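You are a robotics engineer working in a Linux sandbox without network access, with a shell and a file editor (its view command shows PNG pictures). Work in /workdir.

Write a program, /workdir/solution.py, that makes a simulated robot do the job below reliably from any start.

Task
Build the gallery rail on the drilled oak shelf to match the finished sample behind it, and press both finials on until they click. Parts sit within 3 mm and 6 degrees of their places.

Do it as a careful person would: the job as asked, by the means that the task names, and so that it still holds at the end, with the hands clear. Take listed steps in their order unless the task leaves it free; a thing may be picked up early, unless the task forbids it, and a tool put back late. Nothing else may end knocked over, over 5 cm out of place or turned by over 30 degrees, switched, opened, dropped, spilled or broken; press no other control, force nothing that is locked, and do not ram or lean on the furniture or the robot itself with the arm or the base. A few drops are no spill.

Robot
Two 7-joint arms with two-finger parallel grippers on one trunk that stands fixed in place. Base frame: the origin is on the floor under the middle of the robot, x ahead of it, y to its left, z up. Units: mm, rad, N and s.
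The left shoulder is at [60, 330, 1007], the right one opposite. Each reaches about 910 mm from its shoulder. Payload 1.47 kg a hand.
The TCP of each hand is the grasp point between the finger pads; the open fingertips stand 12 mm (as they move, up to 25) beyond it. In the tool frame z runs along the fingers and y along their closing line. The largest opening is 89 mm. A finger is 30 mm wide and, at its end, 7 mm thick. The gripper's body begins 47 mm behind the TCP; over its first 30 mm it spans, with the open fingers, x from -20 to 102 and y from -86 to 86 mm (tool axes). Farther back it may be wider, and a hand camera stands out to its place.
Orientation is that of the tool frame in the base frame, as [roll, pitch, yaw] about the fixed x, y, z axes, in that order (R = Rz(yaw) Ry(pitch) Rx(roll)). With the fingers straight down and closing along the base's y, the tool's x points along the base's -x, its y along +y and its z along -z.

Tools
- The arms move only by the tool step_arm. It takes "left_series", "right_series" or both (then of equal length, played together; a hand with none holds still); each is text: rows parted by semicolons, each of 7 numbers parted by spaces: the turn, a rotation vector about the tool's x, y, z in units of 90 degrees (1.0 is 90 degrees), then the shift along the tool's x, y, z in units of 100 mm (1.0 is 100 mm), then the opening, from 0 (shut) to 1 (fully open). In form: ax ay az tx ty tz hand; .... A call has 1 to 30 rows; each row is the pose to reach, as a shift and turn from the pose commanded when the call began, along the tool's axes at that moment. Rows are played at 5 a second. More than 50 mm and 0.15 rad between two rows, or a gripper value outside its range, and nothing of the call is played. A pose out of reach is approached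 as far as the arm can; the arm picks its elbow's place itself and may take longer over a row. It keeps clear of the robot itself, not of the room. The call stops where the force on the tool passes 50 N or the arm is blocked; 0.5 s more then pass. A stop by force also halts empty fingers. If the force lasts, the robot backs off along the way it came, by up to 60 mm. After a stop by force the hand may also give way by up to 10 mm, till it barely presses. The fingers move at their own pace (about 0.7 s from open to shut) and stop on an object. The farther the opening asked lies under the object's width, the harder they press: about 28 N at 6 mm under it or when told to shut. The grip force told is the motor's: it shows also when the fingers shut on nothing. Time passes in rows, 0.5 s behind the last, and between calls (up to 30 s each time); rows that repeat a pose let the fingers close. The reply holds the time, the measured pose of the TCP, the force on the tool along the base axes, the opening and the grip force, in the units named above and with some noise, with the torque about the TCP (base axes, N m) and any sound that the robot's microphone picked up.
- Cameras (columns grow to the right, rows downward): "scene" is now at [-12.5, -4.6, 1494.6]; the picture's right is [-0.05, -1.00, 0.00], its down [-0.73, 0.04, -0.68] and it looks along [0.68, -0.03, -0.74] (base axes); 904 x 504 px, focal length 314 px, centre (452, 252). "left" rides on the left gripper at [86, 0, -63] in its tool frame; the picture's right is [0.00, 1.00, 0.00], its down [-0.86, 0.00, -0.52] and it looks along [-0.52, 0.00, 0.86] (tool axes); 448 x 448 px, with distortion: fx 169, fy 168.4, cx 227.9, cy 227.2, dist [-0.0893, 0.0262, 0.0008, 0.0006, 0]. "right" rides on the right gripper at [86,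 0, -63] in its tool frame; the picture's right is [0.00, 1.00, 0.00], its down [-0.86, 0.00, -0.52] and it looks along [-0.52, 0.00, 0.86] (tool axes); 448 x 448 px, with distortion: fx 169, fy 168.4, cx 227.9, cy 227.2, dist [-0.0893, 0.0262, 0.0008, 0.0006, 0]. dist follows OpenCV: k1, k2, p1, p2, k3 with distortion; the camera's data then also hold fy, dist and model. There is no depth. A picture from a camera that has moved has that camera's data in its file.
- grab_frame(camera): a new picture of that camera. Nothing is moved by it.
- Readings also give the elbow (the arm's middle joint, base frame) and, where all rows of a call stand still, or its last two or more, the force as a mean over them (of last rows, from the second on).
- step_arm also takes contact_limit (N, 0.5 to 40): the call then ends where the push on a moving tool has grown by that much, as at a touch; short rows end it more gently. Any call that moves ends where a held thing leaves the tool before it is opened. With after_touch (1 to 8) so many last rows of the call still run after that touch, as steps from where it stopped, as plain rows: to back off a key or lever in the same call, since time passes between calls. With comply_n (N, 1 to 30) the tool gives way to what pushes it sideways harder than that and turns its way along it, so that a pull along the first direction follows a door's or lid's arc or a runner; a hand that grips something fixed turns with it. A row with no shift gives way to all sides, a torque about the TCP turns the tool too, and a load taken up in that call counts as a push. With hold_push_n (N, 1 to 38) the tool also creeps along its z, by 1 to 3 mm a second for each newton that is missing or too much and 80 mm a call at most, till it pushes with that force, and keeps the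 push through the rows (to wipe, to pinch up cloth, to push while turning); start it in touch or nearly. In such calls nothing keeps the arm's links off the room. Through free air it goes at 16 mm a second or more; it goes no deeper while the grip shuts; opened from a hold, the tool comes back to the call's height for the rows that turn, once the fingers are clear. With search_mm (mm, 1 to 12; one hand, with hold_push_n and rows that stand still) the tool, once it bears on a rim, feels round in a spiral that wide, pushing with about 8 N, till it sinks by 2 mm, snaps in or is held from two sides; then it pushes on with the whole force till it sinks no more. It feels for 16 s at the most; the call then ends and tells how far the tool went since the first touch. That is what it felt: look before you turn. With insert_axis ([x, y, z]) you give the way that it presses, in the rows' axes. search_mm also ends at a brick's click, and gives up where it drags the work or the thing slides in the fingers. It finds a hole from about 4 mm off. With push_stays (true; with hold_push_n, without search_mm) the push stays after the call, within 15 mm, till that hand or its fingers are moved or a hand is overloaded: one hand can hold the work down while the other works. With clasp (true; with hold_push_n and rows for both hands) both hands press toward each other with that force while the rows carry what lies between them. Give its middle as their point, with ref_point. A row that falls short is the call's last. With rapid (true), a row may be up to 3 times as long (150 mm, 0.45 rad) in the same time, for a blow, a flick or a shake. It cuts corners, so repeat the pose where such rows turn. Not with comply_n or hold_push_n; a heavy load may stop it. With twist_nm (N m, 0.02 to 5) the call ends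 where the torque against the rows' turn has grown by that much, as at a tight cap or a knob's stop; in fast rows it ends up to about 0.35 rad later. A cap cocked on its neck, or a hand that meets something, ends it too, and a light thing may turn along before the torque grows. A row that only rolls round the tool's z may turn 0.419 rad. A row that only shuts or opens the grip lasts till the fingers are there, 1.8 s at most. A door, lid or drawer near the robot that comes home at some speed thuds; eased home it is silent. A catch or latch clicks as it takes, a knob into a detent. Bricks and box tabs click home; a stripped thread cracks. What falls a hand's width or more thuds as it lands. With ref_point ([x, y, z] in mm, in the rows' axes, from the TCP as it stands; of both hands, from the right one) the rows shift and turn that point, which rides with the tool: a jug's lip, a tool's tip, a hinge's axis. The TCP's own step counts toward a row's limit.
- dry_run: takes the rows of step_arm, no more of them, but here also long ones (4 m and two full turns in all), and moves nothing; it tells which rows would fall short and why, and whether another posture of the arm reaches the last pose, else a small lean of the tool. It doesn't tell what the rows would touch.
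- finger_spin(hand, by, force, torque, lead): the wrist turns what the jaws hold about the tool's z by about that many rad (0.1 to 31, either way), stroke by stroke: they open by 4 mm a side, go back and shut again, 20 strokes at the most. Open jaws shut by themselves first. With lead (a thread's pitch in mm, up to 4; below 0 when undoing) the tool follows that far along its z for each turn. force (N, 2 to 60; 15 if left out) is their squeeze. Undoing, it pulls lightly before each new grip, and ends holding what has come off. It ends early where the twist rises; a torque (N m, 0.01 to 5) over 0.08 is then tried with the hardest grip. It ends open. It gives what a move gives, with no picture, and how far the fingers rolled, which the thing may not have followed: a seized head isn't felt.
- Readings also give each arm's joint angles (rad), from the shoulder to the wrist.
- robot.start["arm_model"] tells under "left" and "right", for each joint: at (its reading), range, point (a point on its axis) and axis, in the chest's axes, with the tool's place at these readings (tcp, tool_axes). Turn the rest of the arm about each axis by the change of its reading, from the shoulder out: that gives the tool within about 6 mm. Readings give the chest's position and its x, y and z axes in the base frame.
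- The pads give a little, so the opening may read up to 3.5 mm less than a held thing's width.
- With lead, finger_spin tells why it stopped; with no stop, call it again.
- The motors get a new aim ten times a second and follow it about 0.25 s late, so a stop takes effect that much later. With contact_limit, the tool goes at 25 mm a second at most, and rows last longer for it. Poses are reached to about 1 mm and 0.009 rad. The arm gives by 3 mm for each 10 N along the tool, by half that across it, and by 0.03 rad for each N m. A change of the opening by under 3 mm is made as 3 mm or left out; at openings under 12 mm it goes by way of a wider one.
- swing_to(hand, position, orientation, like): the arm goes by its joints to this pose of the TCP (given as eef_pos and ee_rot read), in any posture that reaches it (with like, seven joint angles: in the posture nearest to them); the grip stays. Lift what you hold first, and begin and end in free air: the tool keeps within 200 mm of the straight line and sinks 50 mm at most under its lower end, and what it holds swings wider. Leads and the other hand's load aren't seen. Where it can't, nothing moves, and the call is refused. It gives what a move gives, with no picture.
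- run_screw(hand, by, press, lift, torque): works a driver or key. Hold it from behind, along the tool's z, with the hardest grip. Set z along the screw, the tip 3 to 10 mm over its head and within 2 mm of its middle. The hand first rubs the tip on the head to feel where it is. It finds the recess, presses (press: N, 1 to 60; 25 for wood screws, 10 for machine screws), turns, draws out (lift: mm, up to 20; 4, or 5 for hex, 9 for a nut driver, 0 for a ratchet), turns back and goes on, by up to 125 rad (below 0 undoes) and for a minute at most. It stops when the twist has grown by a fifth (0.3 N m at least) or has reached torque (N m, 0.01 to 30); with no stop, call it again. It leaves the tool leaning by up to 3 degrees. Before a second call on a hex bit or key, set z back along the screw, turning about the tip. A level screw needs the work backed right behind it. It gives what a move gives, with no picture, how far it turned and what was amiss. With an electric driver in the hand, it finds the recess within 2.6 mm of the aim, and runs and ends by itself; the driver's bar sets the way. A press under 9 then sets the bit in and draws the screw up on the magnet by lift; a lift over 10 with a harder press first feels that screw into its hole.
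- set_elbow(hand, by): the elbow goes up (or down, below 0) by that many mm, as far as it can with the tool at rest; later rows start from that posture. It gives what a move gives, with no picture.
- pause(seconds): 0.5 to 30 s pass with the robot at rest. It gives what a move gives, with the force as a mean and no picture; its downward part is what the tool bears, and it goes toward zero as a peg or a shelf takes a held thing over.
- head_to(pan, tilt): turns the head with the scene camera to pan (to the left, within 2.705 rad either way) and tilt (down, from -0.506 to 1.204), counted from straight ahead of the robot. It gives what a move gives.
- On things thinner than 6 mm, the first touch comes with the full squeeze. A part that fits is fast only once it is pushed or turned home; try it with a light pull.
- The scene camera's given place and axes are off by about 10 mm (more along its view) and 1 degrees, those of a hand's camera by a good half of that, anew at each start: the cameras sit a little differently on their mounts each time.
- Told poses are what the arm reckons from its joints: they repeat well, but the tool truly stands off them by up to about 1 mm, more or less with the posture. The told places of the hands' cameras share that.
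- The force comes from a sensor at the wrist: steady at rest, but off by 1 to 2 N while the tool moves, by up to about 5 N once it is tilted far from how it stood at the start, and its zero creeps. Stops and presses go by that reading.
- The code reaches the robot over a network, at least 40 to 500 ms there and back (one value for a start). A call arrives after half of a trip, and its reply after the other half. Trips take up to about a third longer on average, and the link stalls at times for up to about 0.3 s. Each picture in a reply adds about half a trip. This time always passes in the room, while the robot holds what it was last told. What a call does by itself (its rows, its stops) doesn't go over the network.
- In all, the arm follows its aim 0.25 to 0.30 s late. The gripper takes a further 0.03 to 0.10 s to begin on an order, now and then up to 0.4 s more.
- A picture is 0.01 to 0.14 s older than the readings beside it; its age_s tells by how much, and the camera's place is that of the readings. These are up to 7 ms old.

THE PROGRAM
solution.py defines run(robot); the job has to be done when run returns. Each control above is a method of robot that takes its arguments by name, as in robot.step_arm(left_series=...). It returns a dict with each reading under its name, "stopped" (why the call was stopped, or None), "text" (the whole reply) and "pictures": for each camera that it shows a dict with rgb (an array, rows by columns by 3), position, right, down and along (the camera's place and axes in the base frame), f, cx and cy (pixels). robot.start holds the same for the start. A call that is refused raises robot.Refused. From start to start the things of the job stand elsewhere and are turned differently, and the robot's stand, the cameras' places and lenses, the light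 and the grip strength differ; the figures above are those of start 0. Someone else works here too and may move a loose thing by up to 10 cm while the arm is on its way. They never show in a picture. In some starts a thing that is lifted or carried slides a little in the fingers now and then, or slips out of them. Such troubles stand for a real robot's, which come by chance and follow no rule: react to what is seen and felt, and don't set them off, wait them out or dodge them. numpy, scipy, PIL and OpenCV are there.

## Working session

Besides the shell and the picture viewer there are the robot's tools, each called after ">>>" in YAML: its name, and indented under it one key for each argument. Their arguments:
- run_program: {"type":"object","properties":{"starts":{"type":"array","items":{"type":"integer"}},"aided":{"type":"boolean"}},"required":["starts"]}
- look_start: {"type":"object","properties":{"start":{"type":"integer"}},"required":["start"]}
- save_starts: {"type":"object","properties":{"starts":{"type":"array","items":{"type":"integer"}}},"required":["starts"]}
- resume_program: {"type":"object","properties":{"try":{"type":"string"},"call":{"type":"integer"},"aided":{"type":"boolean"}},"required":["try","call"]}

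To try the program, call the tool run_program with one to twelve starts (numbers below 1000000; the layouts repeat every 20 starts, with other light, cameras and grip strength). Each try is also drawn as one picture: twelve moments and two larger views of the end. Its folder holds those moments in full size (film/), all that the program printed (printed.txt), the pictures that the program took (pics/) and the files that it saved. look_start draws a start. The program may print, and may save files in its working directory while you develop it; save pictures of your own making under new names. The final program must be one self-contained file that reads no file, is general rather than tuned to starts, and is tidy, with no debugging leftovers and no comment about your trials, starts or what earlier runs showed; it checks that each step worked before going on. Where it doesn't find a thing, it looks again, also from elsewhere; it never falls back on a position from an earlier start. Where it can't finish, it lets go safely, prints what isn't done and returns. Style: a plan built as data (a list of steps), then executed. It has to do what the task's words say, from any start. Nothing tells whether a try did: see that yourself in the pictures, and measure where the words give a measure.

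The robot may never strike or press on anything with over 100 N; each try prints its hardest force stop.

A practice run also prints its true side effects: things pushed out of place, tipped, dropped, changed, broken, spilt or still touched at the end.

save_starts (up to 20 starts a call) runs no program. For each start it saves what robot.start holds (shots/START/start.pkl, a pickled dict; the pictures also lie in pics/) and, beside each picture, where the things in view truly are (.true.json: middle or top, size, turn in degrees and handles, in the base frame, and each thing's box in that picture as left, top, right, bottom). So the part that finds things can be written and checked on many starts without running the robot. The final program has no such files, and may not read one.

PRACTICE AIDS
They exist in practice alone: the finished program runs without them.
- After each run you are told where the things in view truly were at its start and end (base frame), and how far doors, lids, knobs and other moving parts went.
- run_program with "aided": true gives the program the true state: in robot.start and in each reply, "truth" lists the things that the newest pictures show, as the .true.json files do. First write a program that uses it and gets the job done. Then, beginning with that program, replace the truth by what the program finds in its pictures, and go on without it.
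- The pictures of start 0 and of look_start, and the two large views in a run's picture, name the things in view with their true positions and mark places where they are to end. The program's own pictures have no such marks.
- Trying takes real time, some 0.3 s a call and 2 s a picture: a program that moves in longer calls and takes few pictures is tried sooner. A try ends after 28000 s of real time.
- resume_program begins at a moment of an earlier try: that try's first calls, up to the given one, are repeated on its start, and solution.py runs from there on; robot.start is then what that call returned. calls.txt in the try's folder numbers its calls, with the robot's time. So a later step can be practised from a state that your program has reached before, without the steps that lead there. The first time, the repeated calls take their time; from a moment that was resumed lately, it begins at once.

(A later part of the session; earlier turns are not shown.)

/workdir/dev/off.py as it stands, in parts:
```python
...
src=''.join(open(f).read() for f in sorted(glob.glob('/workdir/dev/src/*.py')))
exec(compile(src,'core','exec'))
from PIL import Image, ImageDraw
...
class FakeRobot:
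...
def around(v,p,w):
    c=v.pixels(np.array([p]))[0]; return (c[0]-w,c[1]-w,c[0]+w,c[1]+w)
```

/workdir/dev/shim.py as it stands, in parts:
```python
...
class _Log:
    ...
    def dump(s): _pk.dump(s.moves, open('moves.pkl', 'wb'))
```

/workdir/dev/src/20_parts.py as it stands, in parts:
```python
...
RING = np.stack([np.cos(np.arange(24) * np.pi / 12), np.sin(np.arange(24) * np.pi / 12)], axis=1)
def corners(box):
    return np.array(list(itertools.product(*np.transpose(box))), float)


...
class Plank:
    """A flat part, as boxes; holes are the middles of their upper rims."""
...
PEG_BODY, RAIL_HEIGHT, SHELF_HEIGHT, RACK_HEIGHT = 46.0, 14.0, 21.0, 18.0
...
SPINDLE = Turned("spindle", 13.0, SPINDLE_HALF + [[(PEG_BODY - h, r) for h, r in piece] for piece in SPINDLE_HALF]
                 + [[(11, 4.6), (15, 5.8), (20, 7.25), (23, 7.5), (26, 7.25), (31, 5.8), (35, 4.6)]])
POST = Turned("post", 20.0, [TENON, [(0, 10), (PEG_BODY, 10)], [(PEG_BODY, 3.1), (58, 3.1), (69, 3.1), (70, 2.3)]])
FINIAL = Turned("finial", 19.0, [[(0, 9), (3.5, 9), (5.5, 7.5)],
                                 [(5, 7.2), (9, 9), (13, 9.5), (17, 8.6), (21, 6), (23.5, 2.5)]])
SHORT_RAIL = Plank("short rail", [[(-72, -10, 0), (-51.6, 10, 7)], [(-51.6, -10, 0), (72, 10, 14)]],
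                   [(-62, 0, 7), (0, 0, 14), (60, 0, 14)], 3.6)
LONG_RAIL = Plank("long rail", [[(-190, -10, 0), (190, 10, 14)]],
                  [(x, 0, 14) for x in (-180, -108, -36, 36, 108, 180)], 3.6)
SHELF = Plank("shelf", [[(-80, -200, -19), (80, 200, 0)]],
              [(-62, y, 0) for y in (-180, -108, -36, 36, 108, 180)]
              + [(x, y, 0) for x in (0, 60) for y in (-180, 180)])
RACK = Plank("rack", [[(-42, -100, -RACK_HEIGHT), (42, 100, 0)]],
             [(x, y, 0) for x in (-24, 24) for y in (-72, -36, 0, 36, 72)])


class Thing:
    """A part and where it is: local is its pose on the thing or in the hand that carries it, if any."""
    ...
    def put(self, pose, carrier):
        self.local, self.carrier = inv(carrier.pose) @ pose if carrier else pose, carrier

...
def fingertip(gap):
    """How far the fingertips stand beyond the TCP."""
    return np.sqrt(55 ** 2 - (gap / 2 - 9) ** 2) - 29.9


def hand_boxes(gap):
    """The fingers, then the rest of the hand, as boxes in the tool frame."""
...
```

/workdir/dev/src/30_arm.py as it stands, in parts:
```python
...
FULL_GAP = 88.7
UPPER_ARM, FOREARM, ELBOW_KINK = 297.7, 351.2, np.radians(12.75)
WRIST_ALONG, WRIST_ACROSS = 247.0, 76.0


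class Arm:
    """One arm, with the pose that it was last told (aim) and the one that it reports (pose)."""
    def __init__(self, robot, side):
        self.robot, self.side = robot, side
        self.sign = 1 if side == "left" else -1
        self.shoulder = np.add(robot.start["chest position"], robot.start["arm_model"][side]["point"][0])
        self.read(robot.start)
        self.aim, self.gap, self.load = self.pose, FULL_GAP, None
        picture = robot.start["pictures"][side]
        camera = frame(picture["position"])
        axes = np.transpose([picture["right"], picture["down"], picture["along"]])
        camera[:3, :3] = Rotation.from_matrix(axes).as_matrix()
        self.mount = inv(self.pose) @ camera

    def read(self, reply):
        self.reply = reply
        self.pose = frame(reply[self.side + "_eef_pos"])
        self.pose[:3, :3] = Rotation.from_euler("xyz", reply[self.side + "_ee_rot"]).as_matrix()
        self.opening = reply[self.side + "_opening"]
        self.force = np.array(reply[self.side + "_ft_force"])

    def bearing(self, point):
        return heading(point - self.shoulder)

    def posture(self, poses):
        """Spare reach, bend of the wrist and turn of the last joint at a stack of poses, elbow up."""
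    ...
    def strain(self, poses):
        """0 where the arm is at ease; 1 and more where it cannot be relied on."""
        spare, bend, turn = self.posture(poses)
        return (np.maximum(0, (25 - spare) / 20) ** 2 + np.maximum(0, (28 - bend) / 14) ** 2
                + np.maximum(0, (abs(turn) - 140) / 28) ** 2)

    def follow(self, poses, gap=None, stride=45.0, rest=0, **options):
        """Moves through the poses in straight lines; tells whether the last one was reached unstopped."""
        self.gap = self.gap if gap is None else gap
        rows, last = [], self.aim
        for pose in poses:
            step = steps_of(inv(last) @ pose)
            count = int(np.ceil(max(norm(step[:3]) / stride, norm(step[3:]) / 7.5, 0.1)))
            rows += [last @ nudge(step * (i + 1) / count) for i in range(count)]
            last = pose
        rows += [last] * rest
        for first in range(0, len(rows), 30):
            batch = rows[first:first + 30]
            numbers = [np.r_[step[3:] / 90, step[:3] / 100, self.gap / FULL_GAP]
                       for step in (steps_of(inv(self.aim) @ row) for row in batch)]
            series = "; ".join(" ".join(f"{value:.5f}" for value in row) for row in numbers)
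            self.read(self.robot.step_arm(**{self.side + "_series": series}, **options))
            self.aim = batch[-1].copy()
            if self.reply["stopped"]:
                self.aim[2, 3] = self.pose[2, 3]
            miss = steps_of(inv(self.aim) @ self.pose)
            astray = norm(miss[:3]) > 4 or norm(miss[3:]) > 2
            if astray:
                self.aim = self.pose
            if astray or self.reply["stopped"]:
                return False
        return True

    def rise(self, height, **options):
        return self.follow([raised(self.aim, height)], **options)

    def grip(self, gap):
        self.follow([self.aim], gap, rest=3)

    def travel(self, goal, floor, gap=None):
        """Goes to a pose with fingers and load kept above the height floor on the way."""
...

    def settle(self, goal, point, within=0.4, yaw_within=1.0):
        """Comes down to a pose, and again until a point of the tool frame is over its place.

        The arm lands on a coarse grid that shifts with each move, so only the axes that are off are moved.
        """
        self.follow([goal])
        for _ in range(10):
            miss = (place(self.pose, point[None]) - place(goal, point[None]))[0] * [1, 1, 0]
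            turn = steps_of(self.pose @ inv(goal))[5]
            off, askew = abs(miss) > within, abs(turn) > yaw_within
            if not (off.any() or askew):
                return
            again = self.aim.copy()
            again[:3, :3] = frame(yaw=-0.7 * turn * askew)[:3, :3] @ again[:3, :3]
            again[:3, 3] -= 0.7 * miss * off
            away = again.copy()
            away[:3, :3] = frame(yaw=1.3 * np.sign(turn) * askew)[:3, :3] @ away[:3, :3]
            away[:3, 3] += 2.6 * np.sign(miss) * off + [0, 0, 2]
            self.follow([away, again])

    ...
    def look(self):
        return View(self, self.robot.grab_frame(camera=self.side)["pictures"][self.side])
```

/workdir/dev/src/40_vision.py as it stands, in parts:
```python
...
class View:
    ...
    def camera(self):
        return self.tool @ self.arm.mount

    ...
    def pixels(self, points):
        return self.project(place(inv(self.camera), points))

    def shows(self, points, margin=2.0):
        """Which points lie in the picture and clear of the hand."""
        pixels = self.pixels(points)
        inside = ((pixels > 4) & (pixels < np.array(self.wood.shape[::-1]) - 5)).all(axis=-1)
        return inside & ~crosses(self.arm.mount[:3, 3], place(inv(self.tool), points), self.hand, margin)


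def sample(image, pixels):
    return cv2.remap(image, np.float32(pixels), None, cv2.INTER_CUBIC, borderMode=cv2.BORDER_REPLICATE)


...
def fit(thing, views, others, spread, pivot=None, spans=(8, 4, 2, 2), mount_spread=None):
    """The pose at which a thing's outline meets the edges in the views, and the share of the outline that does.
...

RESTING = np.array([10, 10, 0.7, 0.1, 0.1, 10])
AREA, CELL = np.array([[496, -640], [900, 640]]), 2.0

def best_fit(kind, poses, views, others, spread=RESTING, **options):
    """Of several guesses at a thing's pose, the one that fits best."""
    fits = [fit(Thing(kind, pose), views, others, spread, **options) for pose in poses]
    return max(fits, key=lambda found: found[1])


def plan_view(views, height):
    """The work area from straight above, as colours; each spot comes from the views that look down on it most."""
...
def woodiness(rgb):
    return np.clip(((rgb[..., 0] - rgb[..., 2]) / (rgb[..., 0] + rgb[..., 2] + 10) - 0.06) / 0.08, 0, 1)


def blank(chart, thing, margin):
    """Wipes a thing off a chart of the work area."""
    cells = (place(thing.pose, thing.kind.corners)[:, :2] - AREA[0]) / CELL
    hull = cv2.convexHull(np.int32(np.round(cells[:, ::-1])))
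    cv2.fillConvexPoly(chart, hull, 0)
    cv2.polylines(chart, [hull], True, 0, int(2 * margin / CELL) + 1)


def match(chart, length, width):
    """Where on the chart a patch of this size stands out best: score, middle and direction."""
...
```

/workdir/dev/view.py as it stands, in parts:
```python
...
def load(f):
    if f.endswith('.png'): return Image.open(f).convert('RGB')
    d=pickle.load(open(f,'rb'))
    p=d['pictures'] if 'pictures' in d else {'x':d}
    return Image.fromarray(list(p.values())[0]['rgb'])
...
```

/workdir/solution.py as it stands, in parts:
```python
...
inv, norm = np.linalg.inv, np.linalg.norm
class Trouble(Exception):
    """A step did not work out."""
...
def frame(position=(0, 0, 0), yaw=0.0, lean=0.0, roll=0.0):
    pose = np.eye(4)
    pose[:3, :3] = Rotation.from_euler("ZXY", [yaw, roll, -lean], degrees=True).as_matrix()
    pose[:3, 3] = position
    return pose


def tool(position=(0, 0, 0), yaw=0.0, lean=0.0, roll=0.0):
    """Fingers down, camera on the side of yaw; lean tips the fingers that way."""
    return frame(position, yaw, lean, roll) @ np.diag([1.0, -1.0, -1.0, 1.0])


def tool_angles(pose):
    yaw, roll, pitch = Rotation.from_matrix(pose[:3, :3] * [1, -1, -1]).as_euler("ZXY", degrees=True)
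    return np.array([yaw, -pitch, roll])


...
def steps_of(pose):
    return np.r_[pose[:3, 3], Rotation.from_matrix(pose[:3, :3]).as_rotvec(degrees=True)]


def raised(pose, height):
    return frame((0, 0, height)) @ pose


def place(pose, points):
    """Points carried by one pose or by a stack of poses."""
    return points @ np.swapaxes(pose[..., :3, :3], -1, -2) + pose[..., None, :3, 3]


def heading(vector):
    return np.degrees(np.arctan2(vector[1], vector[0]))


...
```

View /workdir/dev/v.png

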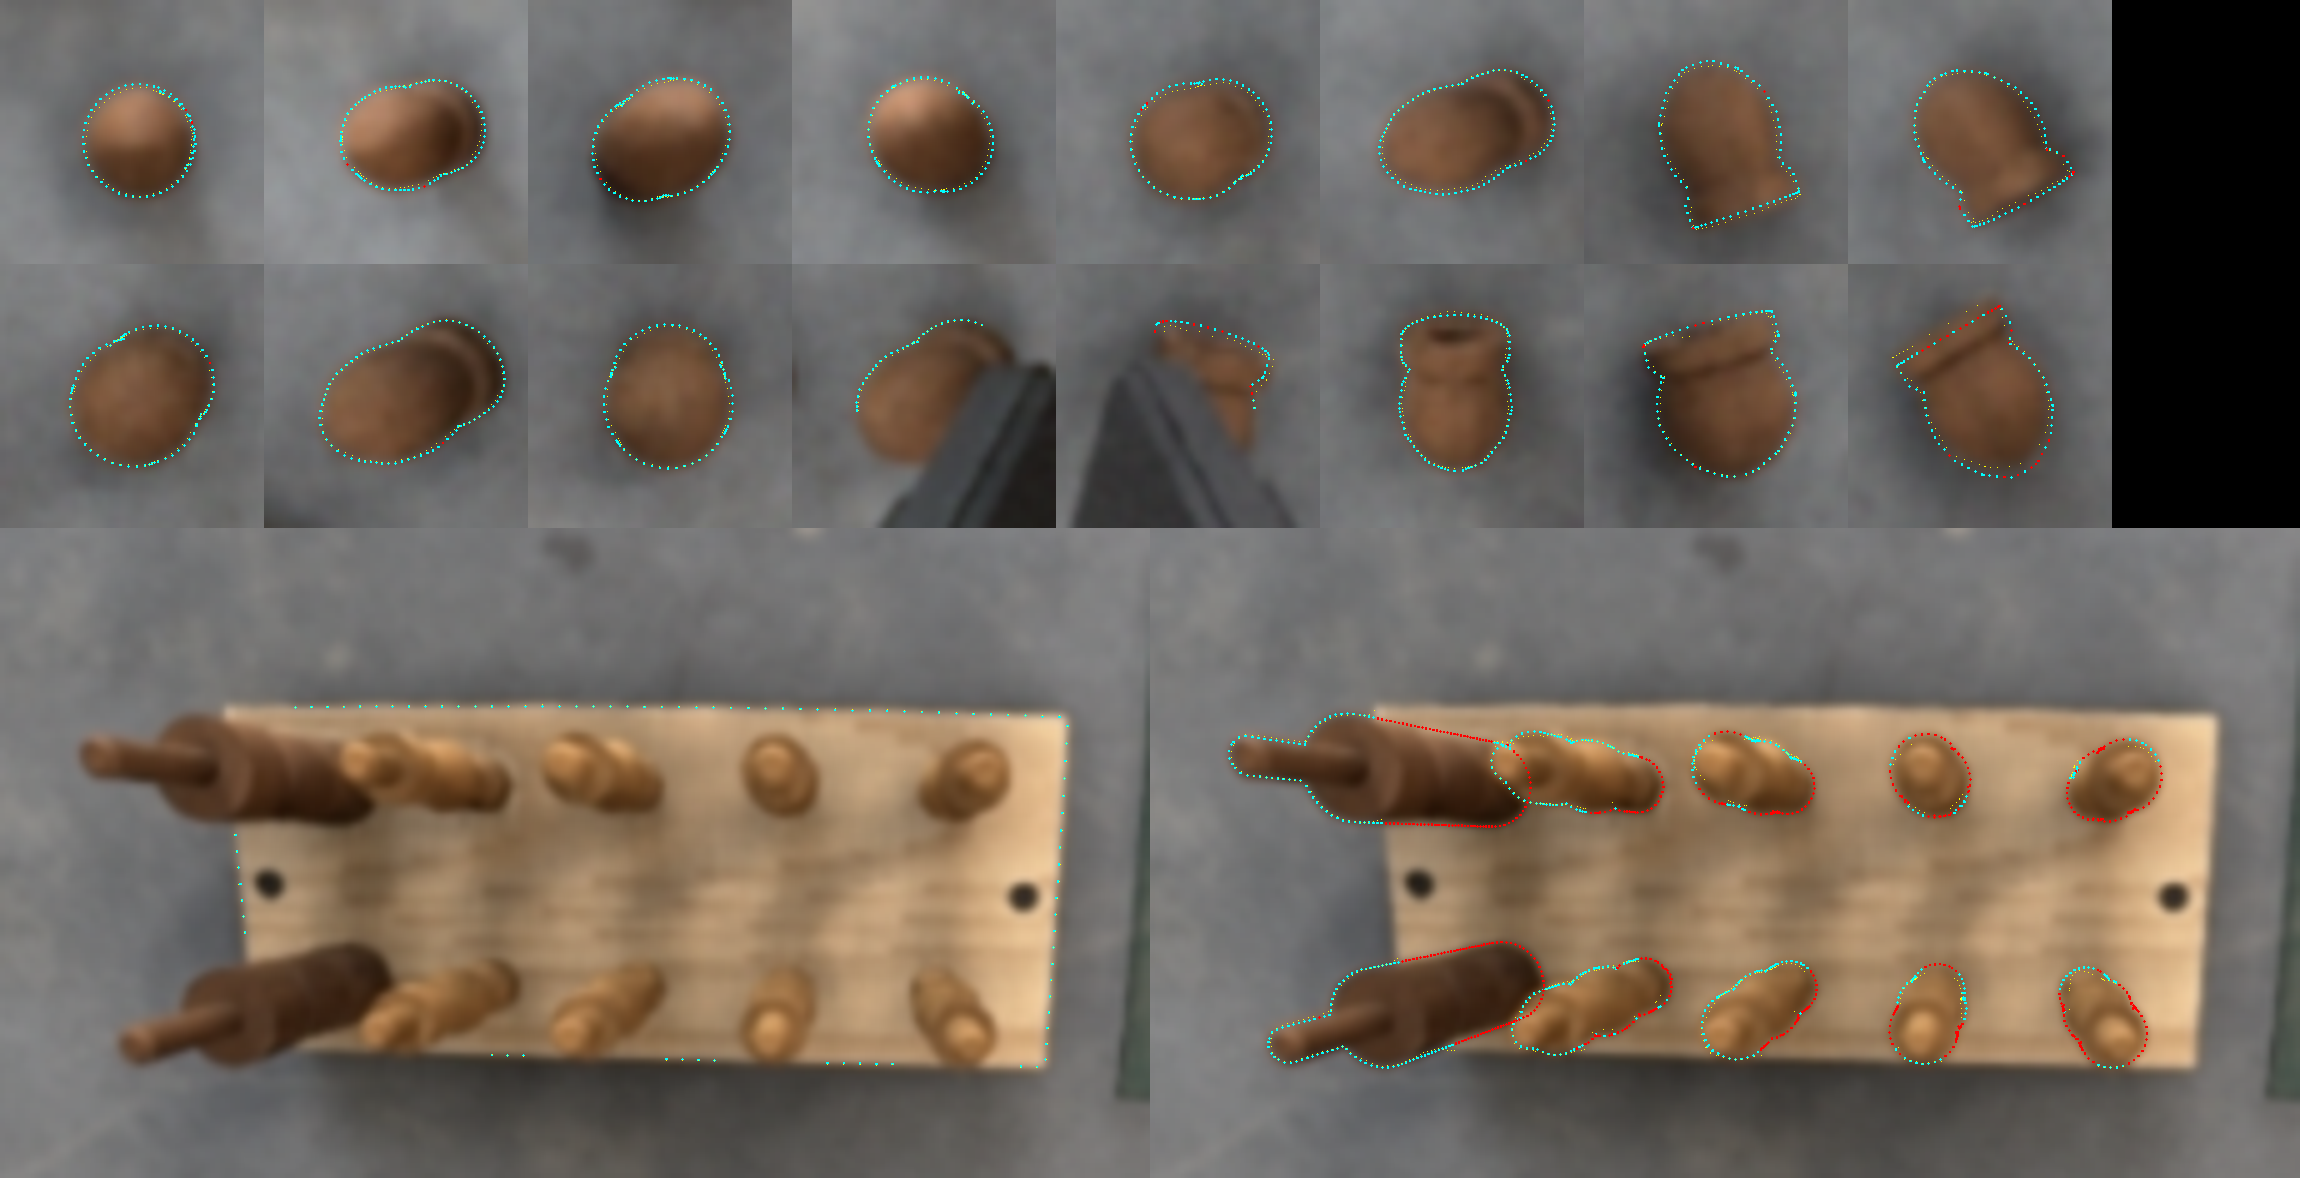

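```bash
cd /workdir/dev/src && python - <<'E'
f='20_parts.py'; s=open(f).read()
s=s.replace('''RACK = Plank("rack", [[(-42, -100, -RACK_HEIGHT), (42, 100, 0)]],
             [(x, y, 0) for x in (-24, 24) for y in (-72, -36, 0, 36, 72)])
''','''RACK_HOLES = [(x, y, 0) for x in (-24, 24) for y in (-72, -36, 0, 36, 72)]
RACK = Plank("rack", [[(-42, -100, -RACK_HEIGHT), (42, 100, 0)]], RACK_HOLES + [(0, -92, 0), (0, 92, 0)])
''')
s=s.replace("[(5, 7.2), (9, 9), (13, 9.5), (17, 8.6), (21, 6), (23.5, 2.5)]","[(5, 7.2), (9, 8.9), (13, 9.3), (17, 8.5), (21, 5.9), (23.5, 2.3)]")
open(f,'w').write(s)
f='30_arm.py'; s=open(f).read()
s=s.replace('''WRIST_ALONG, WRIST_ACROSS = 247.0, 76.0
''','''WRIST_ALONG, WRIST_ACROSS = 247.0, 76.0
AT_EASE = [-0.3, -0.3, 0.0, 2.3, 0.0, 1.1, -0.3]
''')
s=s.replace('''        self.read(robot.start)
        self.aim, self.gap, self.load = self.pose, FULL_GAP, None
''','''        self.offset = np.zeros(3)
        self.read(robot.start)
        self.aim, self.gap, self.load, self.parked = self.pose, FULL_GAP, None, False
''')
s=s.replace('''frame(reply[self.side + "_eef_pos"])''','''frame(reply[self.side + "_eef_pos"] + self.offset)''')
s=s.replace('''        self.gap = self.gap if gap is None else gap
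''','''        self.gap, self.parked = self.gap if gap is None else gap, False
''')
s=s.replace('''    def settle(self''','''    def park(self, floor):
        """Draws the hand back to its own side and puts the joints at ease."""
        if self.parked:
            return
        self.rise(max(0, floor + 80 - self.pose[2, 3]))
        position = self.shoulder + [370, 120 * self.sign, -20]
        self.read(self.robot.swing_to(hand=self.side, position=position.tolist(), orientation=[np.pi, 0, 0],
                                      like=AT_EASE))
        self.aim, self.parked = self.pose, True

    def settle(self''')
open(f,'w').write(s)
E
cat > 50_grips.py <<'E'
# ---------------------------------------------------------------- grips

Grip = namedtuple("Grip", "local cost")
Leg = namedtuple("Leg", "arm thing take goal leave")
SPINS = np.array([frame(yaw=yaw) for yaw in range(0, 360, 10)])
TIPPED = 22.0


def pad_grip(kind, point, lean, depth, aside=0.0, yaw=0.0, roll=0.0):
    """The tool's pose on a part that has the point on the pads, depth behind their tips."""
    return tool(point, yaw, lean, roll) @ frame((-aside, 0, depth - fingertip(kind.width)))


def low_grip(kind, along, lean, yaw=0.0):
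    """A grip on a low part, with the pads' lowest corner just above its foot."""
    tilt, side = np.radians(max(abs(lean), 1)), np.copysign(1, lean)
    inward = min(15 * np.cos(tilt), 11 / np.tan(2 * tilt))
    return frame((along, 0, 2.0), yaw) @ pad_grip(kind, (-side * inward, 0, 0), lean, 0, -15 * side)


def grips(kind, lying):
    """The ways to hold a part, each with its drawback."""
    if kind is FINIAL and lying:
        return [Grip(pad_grip(kind, (0, 0, 13), 82, 5.5, -2.5), 0.0)]
    if kind is FINIAL:
        return [Grip(low_grip(kind, 0, lean), ((lean - 10) / 35) ** 2) for lean in (0, 10, 20, 28, 35, 42)]
    if kind.round and lying:
        return [Grip(pad_grip(kind, (0, 0, 42), lean, 3.5, 9), 0.0) for lean in (68, 76)]
    if kind.round:
        point = (0, 0, 33 if kind is SPINDLE else 24)
        return [Grip(pad_grip(kind, point, lean, 0), ((lean - 12) / 30) ** 2) for lean in (5, 12, 20, 27, 34, 41, 48)]
    places = (-30, -10, 10, 30, 50) if kind is SHORT_RAIL else range(-144, 145, 36)
    ways = list(itertools.product(places, (0, 180), (-30, -15, 0, 15, 25, 35, 45)))
    found = [Grip(low_grip(kind, x, lean, yaw), (x / 120) ** 2 + ((lean - 10) / 45) ** 2) for x, yaw, lean in ways]
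    if kind is LONG_RAIL:
        found += [Grip(pad_grip(kind, (x, 0, 7), lean, 10, 0, yaw, roll), 2 + (x / 120) ** 2 + ((lean - 10) / 45) ** 2)
                  for x, yaw, lean in ways for roll in (-35, 35) if abs(lean) < 30]
    return found


def is_lying(thing):
    return thing.pose[2, 2] < 0.5


def standings(thing):
    """The poses that count as the same: a round part on its foot may be turned any way."""
    if not thing.kind.round or is_lying(thing):
        return thing.pose[None]
    origin = frame(thing.pose[:3, 3])
    return origin @ SPINS @ inv(origin) @ thing.pose


def box_distance(points, boxes):
    """How far points lie outside the nearest of some boxes."""
    nearest = np.inf
    for low, high in boxes:
        nearest = np.minimum(nearest, np.maximum(low - points, points - high).max(axis=-1))
    return nearest


E
cat > 60_bench.py <<'E'
# ---------------------------------------------------------------- the bench: what is where

PARTS = {LONG_RAIL: 1, SHORT_RAIL: 2, POST: 2, SPINDLE: 8, FINIAL: 2}
TABLE_GUESS = 740.0


class Bench:
    """Finds the parts and keeps track of them."""

    def __init__(self, robot):
        self.arms = [Arm(robot, "left"), Arm(robot, "right")]
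        self.things, self.shelf, self.rack, self.clutter = [], None, None, None
        self.table = TABLE_GUESS

    @property
    def floor(self):
        """The height that a travelling hand and its load keep above."""
        return self.table + 125

    def others(self, thing):
        return [other for other in self.things if other is not thing]

    def use(self, arm):
        for other in self.arms:
            if other is not arm:
                other.park(self.floor)

    def look_from(self, arm, position, yaw=None, lean=20, gap=FULL_GAP):
        self.use(arm)
        position = np.array(position, float)
        pose = arm.eye(position, arm.bearing(position) if yaw is None else yaw, lean)
        arm.travel(pose, min(self.floor, pose[2, 3]), gap)
        return arm.look()

    def overview(self, arm, shift=0.0):
        return [self.look_from(arm, (640 + shift, arm.sign * y + shift, self.table + 300)) for y in (400, 130)]

    def survey(self):
        """Finds the shelf, fits each camera's seat on it, then finds the rack and all parts."""
        views = []
        for arm in self.arms:
            arm.park(self.floor)
        for arm in self.arms:
            views += self.calibrate(arm)
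        self.find_rack(views)
        self.find_loose(views)
        self.map_clutter(views)

    def calibrate(self, arm):
        for shift in (0, 40, -40):
            views = self.overview(arm, shift)
            level = self.table + SHELF_HEIGHT
            _, middle, yaw = match(woodiness(plan_view(views, level)), 160, 400)
            guesses = [frame((*middle, level), yaw + turn) for turn in (0, 180)]
            pose, share = best_fit(SHELF, guesses, views[1:], [], np.array([20, 20, 20, 1, 1, 5]), spans=(16, 8, 4, 2))
            note("shelf", steps_of(pose), share)  #D
            if share > 0.8:
                break
        else:
            raise Trouble("the shelf was not found")
        shelf, side = Thing(SHELF, frame((*pose[:2, 3], level), heading(pose[:, 0]))), arm.sign
        close = [self.look_from(arm, shelf.pose[:3, 3] + (x, side * y, z), side * yaw, lean)
                 for x, y, z, yaw, lean in ((-70, 20, 210, -20, 20), (-30, 60, 190, 65, 15),
                                            (0, 80, 170, -15, -12), (-50, 90, 210, -95, 42))]
        shelf.local, share = fit(shelf, views[1:] + close, [], np.array([10, 10, 10, 0.2, 0.2, 5]),
                                 spans=(16, 8, 4, 2, 2), mount_spread=np.array([8, 8, 15, 1, 1, 1]))
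        note("calibrated", arm.side, steps_of(shelf.pose), share, steps_of(arm.mount))  #D
        if share < 0.7:
            raise Trouble(f"the {arm.side} camera could not be fitted to the shelf")
        if self.shelf is None:
            self.shelf, self.table = shelf, shelf.pose[2, 3] - SHELF_HEIGHT
            self.things.append(shelf)
        else:
            arm.offset = self.shelf.pose[:3, 3] - shelf.pose[:3, 3]
            arm.aim = frame(arm.offset) @ arm.aim
            arm.read(arm.reply)
            for view in views:
                view.tool = frame(arm.offset) @ view.tool
        return views

    @staticmethod
    def nearest(views, point, count=1):
        views = [view for view in views if view.shows(np.array([point]))[0]] or views
        return sorted(views, key=lambda view: norm(view.camera[:3, 3] - point))[:count]

    def chart(self, views, height):
        """Where wood shows that no known thing accounts for."""
        chart = woodiness(plan_view(views, self.table + height))
        for thing in self.things:
            blank(chart, thing, 7)
        return chart

    def find_rack(self, views):
        _, middle, yaw = match(self.chart(views, RACK_HEIGHT), 84, 200)
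        self.rack = Thing(RACK, frame((*middle, self.table + RACK_HEIGHT), yaw))
        pegs = [Thing(POST, frame(hole), self.rack) for hole in RACK_HOLES]
        view = self.nearest(views, self.rack.middle)[0]
        self.rack.local, share = fit(self.rack, [view], pegs, RESTING)
        note("rack", steps_of(self.rack.pose), share)  #D
        if share < 0.6:
            raise Trouble("the rack was not found")
        light = [sample(view.rgb, view.pixels(place(peg.pose, np.array([[0, 0, h] for h in (38, 42, 46)])))[None])
                 [..., 0].mean() for peg in pegs]
        note("peg light", np.array(light))  #D
        for index in np.argsort(light)[PARTS[POST]:]:
            pegs[index].kind = SPINDLE
        self.things += [self.rack] + pegs

    def guesses(self, kind, middle, yaw):
        """The ways that a part may rest on the table around a spot."""
        spot = np.array([*middle, self.table])
        if not kind.round:
            return [frame(spot, yaw), frame(spot, yaw + 180)]
        turns = range(0, 360, 45) if kind is FINIAL else (0, 180)
        centre = frame((0, 0, -(kind.foot + kind.top) / 2))
        lying = [frame(spot + (0, 0, kind.radius), yaw + turn, -88 if kind is FINIAL else -90) @ centre
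                 for turn in turns]
        return [frame(spot)] + lying if kind is FINIAL else lying

    def find_loose(self, views):
        """Finds the parts that are neither in the rack nor on the shelf."""
        self.things = [thing for thing in self.things if thing.carrier or thing.kind not in PARTS]
        chart = self.chart(views, 12)
        for kind, count in PARTS.items():
            length = np.ptp(kind.corners[:, 0]) if kind in (FINIAL, SHORT_RAIL, LONG_RAIL) else kind.top - kind.foot
            trial = chart.copy()
            for _ in range(count + 4):
                if sum(thing.kind is kind for thing in self.things) >= count:
                    break
                score, middle, yaw = match(trial, length, kind.width)
                guesses = self.guesses(kind, middle, yaw)
                near = self.nearest(views, guesses[0][:3, 3], 2)
                pose, share = best_fit(kind, guesses, [view for view in near if view.arm is near[0].arm],
                                       self.things, spread=LOOSE, spans=(6, 3, 2, 2))
                note("found?", kind.name, score, steps_of(pose), share)  #D
                blank(trial, Thing(kind, guesses[0]), 7)
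                if share > 0.5:
                    self.things.append(Thing(kind, pose))
                    blank(chart, self.things[-1], 7)

    def map_clutter(self, views):
        """Charts whatever is neither table, mat nor a known thing."""
        rgb = plan_view(views, self.table)
        grey = np.median(rgb[..., 1])
        clutter = np.uint8((woodiness(rgb) > 0.8) | (rgb[..., 1] > 1.6 * grey))
        for thing in self.things:
            blank(clutter, thing, 35)
        self.clutter = cv2.morphologyEx(clutter, cv2.MORPH_OPEN, np.ones((5, 5), np.uint8)) > 0

    def room(self, points, ignore=None):
        """How far points on the table lie from anything that is not bare table."""
        bare = np.uint8(~self.clutter)
        for thing in self.others(ignore):
            blank(bare, thing, 0)
        distance = ndimage.distance_transform_edt(np.pad(bare, 1)) * CELL
        return ndimage.map_coordinates(distance, ((points[:, :2] - AREA[0]) / CELL + 1).T, order=1)

    def refresh(self, thing, views, spread=None):
        """Measures a resting thing anew; tells whether it is about where it was believed to be."""
        others = [other for other in self.others(thing) if other is not thing.carrier or thing.kind is SHORT_RAIL]
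        pose, share = fit(thing, views, others, RESTING if spread is None else spread)
        note("refresh", thing.kind.name, steps_of(frame(-thing.middle) @ pose @ inv(thing.pose) @ frame(thing.middle)), share)  #D
        if share > 0.55:
            thing.put(pose, thing.carrier)
        return share > 0.55


E
python - <<'E'
f='/workdir/dev/src/40_vision.py'; s=open(f).read()
s=s.replace("RESTING = np.array([10, 10, 0.7, 0.1, 0.1, 10])\n","RESTING = np.array([10, 10, 1.5, 0.15, 0.15, 10])\nLOOSE = np.array([10, 10, 1.0, 0.1, 0.1, 20])\n")
open(f,'w').write(s)
E
cat > 70_work.py <<'E'
# ---------------------------------------------------------------- handling

HOVER = 55.0
ENTRY = {SPINDLE: 10.0, POST: 10.0, SHORT_RAIL: 24.0, LONG_RAIL: 17.0, FINIAL: 10.0}


class Builder(Bench):
    """Moves parts to their places."""

    # ------------------------------------------------------------ choosing how

    def hindrance(self, arm, tools, thing, around):
        """How awkward each of a stack of tool poses is for holding a thing: reach, wrist and room for the hand."""
        cost = np.maximum(arm.strain(tools), arm.strain(raised(tools, HOVER)))
        cost[cost > 1.5] = np.inf
        width = thing.kind.width
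        shut = place(tools, np.vstack([corners(box) for box in hand_boxes(width)]))
        clear = shut[..., 2] - self.table
        for base in (self.shelf, self.rack):
            clear = np.minimum(clear, box_distance(place(inv(base.pose), shut), base.kind.boxes))
        cost[(clear[:, :64].min(axis=1) < 1.2) | (clear[:, 64:].min(axis=1) < 6)] = np.inf
        left = np.isfinite(cost)
        solid = np.vstack([place(other.pose, other.kind.skin) for other in self.others(thing)])
        cells = AREA[0] + CELL * 4 * np.argwhere(self.clutter[::4, ::4] & ~ndimage.binary_erosion(self.clutter[::4, ::4]))
        unknown = np.vstack([np.c_[cells, np.full(len(cells), self.table + height)] for height in (50, 100, 150)])
        for points, least, wanted in ((solid, 1.5, 8.0), (unknown, -np.inf, 12.0)):
            points = points[norm(points[:, :2] - around[:2], axis=1) < 200]
            if len(points) and left.any():
                gap = box_distance(place(inv(tools[left]), points), hand_boxes(width + OPEN_BY)).min(axis=1)
                cost[left] += np.where(gap < least, np.inf, np.minimum(np.maximum(0, 1 - gap / wanted) ** 2, 3))
        return cost

    def access(self, thing, spot, ways):
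        """For each arm and grip, the best pose of the tool with the thing at a spot, and its hindrance."""
        tools = standings(spot)[None] @ np.array([way.local for way in ways])[:, None]
        costs, poses = [], []
        for arm in self.arms:
            cost = self.hindrance(arm, tools.reshape(-1, 4, 4), thing, spot.middle).reshape(tools.shape[:2])
            cost += (arm.posture(tools)[2] / 200) ** 2
            costs.append(cost.min(axis=1))
            poses.append(tools[np.arange(len(ways)), cost.argmin(axis=1)])
        return np.array(costs), np.array(poses)

    def stops(self, thing):
        """Where a part can be set down on its way, to be taken anew."""
        kind = thing.kind
        if kind is LONG_RAIL:
            height = PEG_BODY + RAIL_HEIGHT * 0.75
            return [Thing(kind, frame((x, 5, height), 90, 1.1), self.shelf) for x in (0, 30, 55)]
        if kind is SHORT_RAIL:
            spots = [Thing(kind, frame((18 * np.cos(np.radians(yaw)) ** 2, y, 0), yaw), self.shelf)
                     for y in (-72, 0, 72) for yaw in range(0, 360, 30)]
            return [spot for spot in spots if self.is_free(spot, thing)]
        if kind is FINIAL:
            points = np.array([(x, y, self.table) for x in (540, 590) for y in (-80, 0, 80)])
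            return [Thing(kind, frame(point)) for point in points[self.room(points, thing) > 35]]
        spots = [Thing(kind, frame(hole), self.shelf) for hole in SHELF.holes]
        return [spot for spot in spots if self.is_free(spot, thing)]

    def is_free(self, spot, thing):
        solid = [place(other.pose, other.kind.skin) for other in self.others(thing) if other.kind in PARTS]
        return box_distance(place(inv(spot.pose), np.vstack(solid)), spot.kind.boxes).min() > 6

    def route(self, things, goals, stops):
        """The first leg of the easiest way for one of the things to one of the goals."""
        best = (np.inf, None)
        for lying in {is_lying(thing) for thing in things}:
            group = [thing for thing in things if is_lying(thing) == lying]
            ways = grips(group[0].kind, lying)
            drawback = np.array([way.cost for way in ways])
            ends = [(goal, 0.0, self.access(group[0], goal, ways)) for goal in goals]
            starts = [(thing, self.access(thing, thing, ways)) for thing in group]
            for relay in (False, True):
                if relay and best[0] > RELAY_COST:
                    onward = grips(group[0].kind, False)
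                    final = np.min([self.access(group[0], goal, onward)[0] for goal in goals], axis=0)
                    final = final + [way.cost for way in onward]
                    ends = []
                    for stop in stops(group[0]):
                        there = self.access(group[0], stop, onward)
                        rest = RELAY_COST + (there[0] + final).min()
                        ends.append((stop, rest, self.access(group[0], stop, ways) if lying else there))
                for (thing, (take_cost, takes)), (end, rest, (leave_cost, leaves)) in itertools.product(starts, ends):
                    cost = take_cost + leave_cost + drawback + rest
                    index = np.unravel_index(np.argmin(cost), cost.shape)
                    if cost[index] < best[0]:
                        take = inv(thing.pose) @ takes[index]
                        goal = Thing(end.kind, end.local, end.carrier)
                        goal.put(leaves[index] @ inv(take), end.carrier)
                        best = (cost[index], Leg(self.arms[index[0]], thing, take, goal, end))
        if best[1] is None:
            raise Trouble(f"no way to bring the {things[0].kind.name} to its place")
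        leg = best[1]  #D
        note("route %.2f" % best[0], leg.arm.side, leg.thing.kind.name, leg.thing.middle, tool_angles(leg.thing.pose @ leg.take), "grip", leg.take[:3, 3], "->", leg.goal.middle, tool_angles(leg.goal.pose @ leg.take), "final" if leg.leave in goals else "relay")  #D
        return best[1]

    # ------------------------------------------------------------ taking

    def pick(self, arm, thing, grip):
        kind = thing.kind
        self.use(arm)
        arm.travel(raised(thing.pose @ grip, HOVER), self.floor, FULL_GAP)
        views = [arm.look()]
        pegged = kind in (SPINDLE, POST) and thing.carrier
        if thing.carrier and not self.refresh(thing.carrier, views):
            raise Trouble(f"the {thing.carrier.kind.name} is not where it was")
        if not pegged and not self.refresh(thing, views, LOOSE):
            raise Trouble(f"the {kind.name} is not where it was")
        goal = thing.pose @ grip
        above = max(place(thing.pose, kind.corners)[:, 2].max() - place(goal, PAD)[:, 2].min(), 0) + 4
        arm.follow([raised(goal, above + 8)], kind.width + OPEN_BY, stride=15)
        arm.settle(raised(goal, above), PAD.mean(axis=0), 0.6)
        if not arm.rise(goal[2, 3] - arm.pose[2, 3], stride=5, contact_limit=6):
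            note("touched at", arm.pose[2, 3] - goal[2, 3], arm.force)  #D
            if arm.pose[2, 3] - goal[2, 3] > 3.5:
                raise Trouble(f"the fingers met something above the {kind.name}")
            arm.rise(1.5)
        arm.grip(0)
        note("gripped", arm.opening, arm.force, steps_of(inv(goal) @ arm.pose))  #D
        if not kind.width - 2.5 < arm.opening < kind.width + 6:
            raise Trouble(f"the fingers did not close on the {kind.name}")
        thing.put(thing.pose, arm)
        arm.load = thing
        arm.follow([raised(arm.aim, 4), raised(arm.aim, 14), raised(arm.aim, 40)])

    def check_load(self, arm, toward):
        """Looks at the held part over bare table, to learn how it sits in the fingers."""
        thing = arm.load
        if arm.opening < thing.kind.width - 2.5:
            raise Trouble(f"the {thing.kind.name} slipped out")
        high = raised(arm.aim, max(0, self.floor - place(thing.pose, thing.kind.corners)[:, 2].min()))
        if thing.kind.round:
            shifts = np.array([(x, y, 0) for x in range(-260, 261, 20) for y in range(-400, 401, 20)], float)
            eye, middle = (high @ arm.mount)[:3, 3], (high @ inv(arm.pose) @ frame(thing.middle))[:3, 3]
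            behind = eye + (middle - eye) * (eye[2] - self.table) / (eye[2] - middle[2])
            poses = np.array([frame(shift) @ high for shift in shifts])
            cost = (norm(shifts, axis=1) + norm(middle + shifts - toward, axis=1) + 100 * arm.strain(poses)
                    + 20 * np.maximum(0, 45 - self.room(behind + shifts, thing)))
            high = poses[np.argmin(cost)]
        arm.travel(high, self.floor)
        view = arm.look()
        pivot = view.tool @ frame((0, 0, fingertip(thing.kind.width) - 9))
        fits = [fit(thing, [view], self.others(thing), spread, pivot) for spread in IN_HAND]
        for pose, share in fits:  #D
            note("in hand", steps_of(inv(pivot) @ pose @ inv(thing.pose) @ pivot), share)  #D
        pose, share = fits[0] if fits[0][1] > fits[1][1] - 0.08 else fits[1]
        if share > 0.5:
            thing.put(pose, arm)

    # ------------------------------------------------------------ putting

    def put_down(self, arm, goal, entry):
        """Lowers the load onto its place; entry is the height above it at which pins and holes first meet."""
        thing = arm.load
        arm.travel(raised(goal.pose @ inv(thing.local), HOVER), self.floor)
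        if goal.carrier and not self.refresh(goal.carrier, [arm.look()]):
            raise Trouble("the shelf is not where it was")
        key = place(thing.local, np.array([[0, 0, thing.kind.foot]]))[0]
        for shift in RETRIES if entry else RETRIES[:1]:
            pose = frame((*shift, 0)) @ goal.pose @ inv(thing.local)
            arm.settle(raised(pose, entry + 4), key, 0.35 if entry else 2, 0.1 if thing.kind is LONG_RAIL else 0.3)
            before = steps_of(inv(goal.pose) @ thing.pose)  #D
            arm.rise(-entry - 8, stride=2, contact_limit=4)
            height = thing.pose[2, 3] - goal.pose[2, 3]
            note("put", shift, "from", before, "to", steps_of(inv(goal.pose) @ thing.pose), "F", arm.force, arm.opening)  #D
            if height < 4 or (thing.kind is FINIAL and height < 7):
                return
            arm.rise(entry + 4 - height)
        raise Trouble(f"the {thing.kind.name} would not go onto its place")

    def let_go(self, arm, spot):
        thing, arm.load = arm.load, None
        thing.local, thing.carrier = spot.local, spot.carrier
        arm.grip(thing.kind.width + OPEN_BY)
        arm.rise(45)

    def bring(self, kind, goals, done):
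        """Brings a part of a kind that is not yet done to one of the goal poses on the shelf."""
        goals = [Thing(kind, goal, self.shelf) for goal in goals]
        things = [thing for thing in self.things if thing.kind is kind and thing not in done]
        for _ in range(3):
            leg = self.route(things, goals, self.stops)
            final = leg.leave in goals
            self.pick(leg.arm, leg.thing, leg.take)
            self.check_load(leg.arm, leg.goal.middle)
            self.put_down(leg.arm, leg.goal, ENTRY[kind] if final or kind in (SPINDLE, POST) else 0.0)
            if final and kind is FINIAL:
                self.press(leg.arm, leg.goal)
            self.let_go(leg.arm, leg.goal)
            things = [leg.thing]
            if final:
                return leg.thing
        raise Trouble(f"the {kind.name} did not reach its place")

    def press(self, arm, goal):
        for limit in (10, 20, 30, 40):
            arm.rise(-15, stride=1.5, contact_limit=limit)
            note("press", limit, arm.load.pose[2, 3] - goal.pose[2, 3], arm.force, arm.opening, arm.reply["text"][:200] if "click" in arm.reply["text"] else "")  #D
            if "click" in arm.reply["text"]:
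                break
        arm.rise(0.3 * max(0, arm.force[2]))


OPEN_BY, RELAY_COST = 16.0, 2.0
PAD = np.array([[-15.0, 0, 25], [15, 0, 25]])
IN_HAND = np.array([[0.6, 0.8, 0.6, 0.3, 0.7, 0.3], [5, 0.8, 5, 0.3, 10, 0.3]])
RETRIES = [(0, 0), (0, 0)] + [(1.6 * x, 1.6 * y) for x, y in RING[::4].round(2)]


E
cat > 90_run.py <<'E'
# ---------------------------------------------------------------- the job

def make_plan(bench):
    """The steps, as (what is done, kind of part, its possible poses on the shelf)."""
    holes = sorted(SHELF.holes, key=lambda hole: -norm(place(bench.shelf.pose, hole[None])[0] - bench.rack.middle))
    is_corner = [hole[0] < 0 and abs(hole[1]) > 150 for hole in holes]
    plan = [("stand a post", POST, [frame(hole)]) if corner else ("stand a spindle", SPINDLE, [frame(hole)])
            for hole, corner in zip(holes, is_corner)]
    plan += [("lay a short rail", SHORT_RAIL, [frame((0, y, PEG_BODY))]) for y in (-180, 180)]
    plan += [("lay the long rail", LONG_RAIL, [frame((-62, 0, PEG_BODY), yaw) for yaw in (90, -90)])]
    plan += [("press a finial on", FINIAL, [frame((-62, y, PEG_BODY + RAIL_HEIGHT))]) for y in (-180, 180)]
    return plan


def run(robot):
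    robot = _Log(robot)  #D
    builder, done = Builder(robot), []
    try:
        builder.survey()
        for name, kind, goals in make_plan(builder):
            note("=====", name, goals[0][:3, 3])  #D
            done.append(builder.bring(kind, goals, done))
    except Trouble as trouble:
        print("Not done:", trouble)
    else:
        for arm in builder.arms:
            arm.park(builder.floor)
    robot.dump()  #D
E
cd /workdir; cat >> dev/shim.py <<'E'
_LOG=[None]
_oi=_Log.__init__
def _ni(s,r): _oi(s,r); _LOG[0]=s
_Log.__init__=_ni
def note(*a):
    L=_LOG[0]
    a=[('%.2f'%x if isinstance(x,(float,np.floating)) else x) for x in a]
    if L is None: print(*a); return
    with open('log.txt','a') as f: print('[c%d v%d t%.0f]'%(L.calls,L.n,L.last['time']),*a,file=f)
E
cat > dev/make.sh <<'E'
#!/bin/bash
cd /workdir
if [ "$1" = final ]; then cat dev/src/*.py | grep -v '#D$' > solution.py; else cat dev/src/*.py dev/shim.py $1 > solution.py; fi
python -c "import ast;ast.parse(open('solution.py').read())" && wc -l solution.py
E
chmod +x dev/make.sh; sed -i "s#^exec(compile(src,'core','exec'))#exec(compile(src+open('/workdir/dev/shim.py').read(),'core','exec'))#" dev/off.py
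cat > dev/o5.py <<'E'
from off import *
# plan-only test on true layouts
import json
def world(i):
    S=pickle.load(open(f'shots/{i}/start.pkl','rb')); b=Builder(FakeRobot(S))
    T=json.load(open(f'shots/{i}/pics/000_scene.true.json'))['things']
    t=T[0]; b.shelf=Thing(SHELF,frame((*t['centre'][:2],761),t['yaw']+90))
    pegs=[t for t in T if 'spindle' in t['name'] or 'post' in t['name']]
    y=max(t['centre'][1] for t in pegs)-72
    b.rack=Thing(RACK,frame((700,y,758))); b.things=[b.shelf,b.rack]+[Thing(POST if h[1]>70 else SPINDLE,frame(h),b.rack) for h in RACK_HOLES]
    for t in T:
        c=(*t['centre'][:2],740)
        if 'short' in t['name']: b.things.append(Thing(SHORT_RAIL,frame(c,t['yaw']+90)))
        if 'long' in t['name']: b.things.append(Thing(LONG_RAIL,frame(c,t['yaw'])))
        if 'finial' in t['name']: b.things.append(Thing(FINIAL,frame(c)))
    b.clutter=np.zeros((202,640),bool); b.clutter[182:,:165]=1
    return b
if __name__=='__main__':
  for i in map(int,sys.argv[1:]):
    b=world(i); done=[]; t0=time.time(); print('LAYOUT',i,len(b.things))
    for name,kind,goals in make_plan(b):
        goals=[Thing(kind,g,b.shelf) for g in goals]; things=[t for t in b.things if t.kind is kind and t not in done]
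        try:
            for k in range(3):
                leg=b.route(things,goals,b.stops); leg.thing.local,leg.thing.carrier=leg.goal.local,leg.goal.carrier; things=[leg.thing]
                if leg.leave in goals: done.append(leg.thing); break
        except Trouble as e: print('FAIL',name,e)
    print('%.0fs'%(time.time()-t0))
E
python dev/o5.py 0 14
```

```text
LAYOUT 0 17
route 1.39 right spindle [676. 263. 781.] [60. 41.  0.] grip [ -8.21 -14.23  51.9 ] -> [ 805. -190.  784.] [50. 41.  0.] final
route 1.59 left spindle [724. 263. 781.] [50. 41.  0.] grip [-10.56 -12.59  51.9 ] -> [ 745. -190.  784.] [-50.  41.   0.] final
route 0.48 left post [676. 407. 788.] [-50.  27.   0.] grip [-7.32  8.73 46.36] -> [ 683. -190.  791.] [-40.  27.   0.] final
route 0.25 left spindle [676. 299. 781.] [50. 20.  0.] grip [-5.51 -6.56 56.53] -> [ 683. -118.  784.] [-40.  20.   0.] final
route 0.13 left spindle [676. 335. 781.] [50. 12.  0.] grip [-3.35 -3.99 57.5 ] -> [683. -46. 784.] [-30.  12.   0.] final
route 0.00 left spindle [676. 371. 781.] [-0. 12.  0.] grip [-5.21  0.   57.5 ] -> [683.  26. 784.] [-30.  12.   0.] final
route 0.13 left spindle [724. 299. 781.] [50. 12.  0.] grip [-3.35 -3.99 57.5 ] -> [683.  98. 784.] [-20.  12.   0.] final
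route 0.22 left spindle [724. 335. 781.] [50. 20.  0.] grip [-5.51 -6.56 56.53] -> [805. 170. 784.] [-10.  20.  -0.] final
route 0.12 left spindle [724. 371. 781.] [60. 12.  0.] grip [-2.6  -4.51 57.5 ] -> [745. 170. 784.] [-10.  12.   0.] final
route 0.00 left post [724. 407. 788.] [10. 12.  0.] grip [-5.14 -0.91 48.54] -> [683. 170. 791.] [-10.  12.   0.] final
route 0.03 right short rail [ 755. -305.  747.] [ 9. 15.  0.] grip [ 3.51  0.   30.12] -> [ 745. -190.  814.] [-0. 15.  0.] final
route 2.25 right short rail [ 716. -395.  747.] [-18.  15.   0.] grip [-16.49   0.    30.12] -> [763. -10. 768.] [-0. 15.  0.] relay
route 0.11 left short rail [763. -10. 768.] [-0. 15.  0.] grip [-36.49   0.    30.12] -> [745. 170. 814.] [-0. 15.  0.] final
route 0.30 left long rail [561.  -3. 747.] [-90.  15.   0.] grip [-6.49  0.   30.12] -> [683. -10. 814.] [-90.  15.   0.] final
route 0.20 right finial [ 640.   -312.    751.75] [20. 10.  0.] grip [-4.1  -1.49 29.32] -> [ 683.   -190.    832.75] [40. 10.  0.] final
route 0.18 left finial [ 597.   -241.    751.75] [-50.  20.   0.] grip [-4.88  5.82 30.71] -> [683.   170.   832.75] [-40.  20.   0.] final
8s
LAYOUT 14 17
route 2.48 left post [676. 407. 788.] [60.  5.  0.] grip [-1.09 -1.89 49.  ] -> [676.65 169.85 791.  ] [-10.   5.   0.] relay
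route 0.27 right post [676.65 169.85 791.  ] [40. 27.  0.] grip [  3.9  -10.7   46.36] -> [ 859.31 -163.5   791.  ] [10. 27.  0.] final
route 1.32 left spindle [676. 371. 781.] [-50.  34.   0.] grip [-9.   10.73 53.76] -> [ 739.17 -184.68  784.  ] [-40.  34.   0.] final
route 1.42 right spindle [676. 263. 781.] [60. 41.  0.] grip [ -8.21 -14.23  51.9 ] -> [ 798.26 -174.27  784.  ] [-20.  41.   0.] final
route 2.50 right spindle [676. 299. 781.] [50. 41.  0.] grip [-10.56 -12.59  51.9 ] -> [846.81 -92.59 784.  ] [-10.  41.   0.] final
route 1.20 left spindle [724. 263. 781.] [50. 34.  0.] grip [ -9.   -10.73  53.76] -> [834.31 -21.69 784.  ] [-20.  34.   0.] final
route 0.43 left spindle [676. 335. 781.] [-40.  27.   0.] grip [-8.71  7.31 55.31] -> [821.81  49.22 784.  ] [-20.  27.   0.] final
route 0.24 left spindle [724. 299. 781.] [50. 20.  0.] grip [-5.51 -6.56 56.53] -> [809.3  120.13 784.  ] [-20.  20.  -0.] final
route 0.14 left post [724. 407. 788.] [70. 12.  0.] grip [-1.78 -4.9  48.54] -> [796.8  191.03 791.  ] [-10.  12.   0.] final
route 0.12 left spindle [724. 335. 781.] [50. 12.  0.] grip [-3.35 -3.99 57.5 ] -> [676.65 169.85 784.  ] [-10.  12.   0.] final
route 0.00 left spindle [724. 371. 781.] [-0. 12.  0.] grip [-5.21  0.   57.5 ] -> [735.74 180.27 784.  ] [-10.  12.   0.] final
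route 4.52 right short rail [ 749. -309.  747.] [-2. 15.  0.] grip [-36.49   0.    30.12] -> [736.77  70.78 768.  ] [10. 15.  0.] relay
route 2.42 left short rail [736.77  70.78 768.  ] [-170.   -0.    0.] grip [-10.     0.    27.09] -> [735.74 180.27 814.  ] [10. -0.  0.] final
route 5.06 right short rail [ 725. -376.  747.] [ -1. -15.   0.] grip [-23.51   0.    30.12] -> [761.78 -71.03 768.  ] [-170.  -15.    0.] relay
route 0.02 right short rail [761.78 -71.03 768.  ] [10. 15.  0.] grip [16.49  0.   30.12] -> [ 798.26 -174.27  814.  ] [10. 15.  0.] final
route 3.36 left long rail [564.  -8. 747.] [-98.  45.   0.] grip [-115.14    0.     30.35] -> [828.06  13.77 814.  ] [-80.  45.   0.] final
route 0.39 left finial [ 595.   -256.    751.75] [-50.  20.   0.] grip [-4.88  5.82 30.71] -> [796.8  191.03 832.75] [-50.  20.   0.] final
route 1.01 right finial [ 580.   -339.    751.75] [50. 35.  0.] grip [-3.93 -4.68 31.16] -> [ 859.31 -163.5   832.75] [ 0. 35.  0.] final
10s
```

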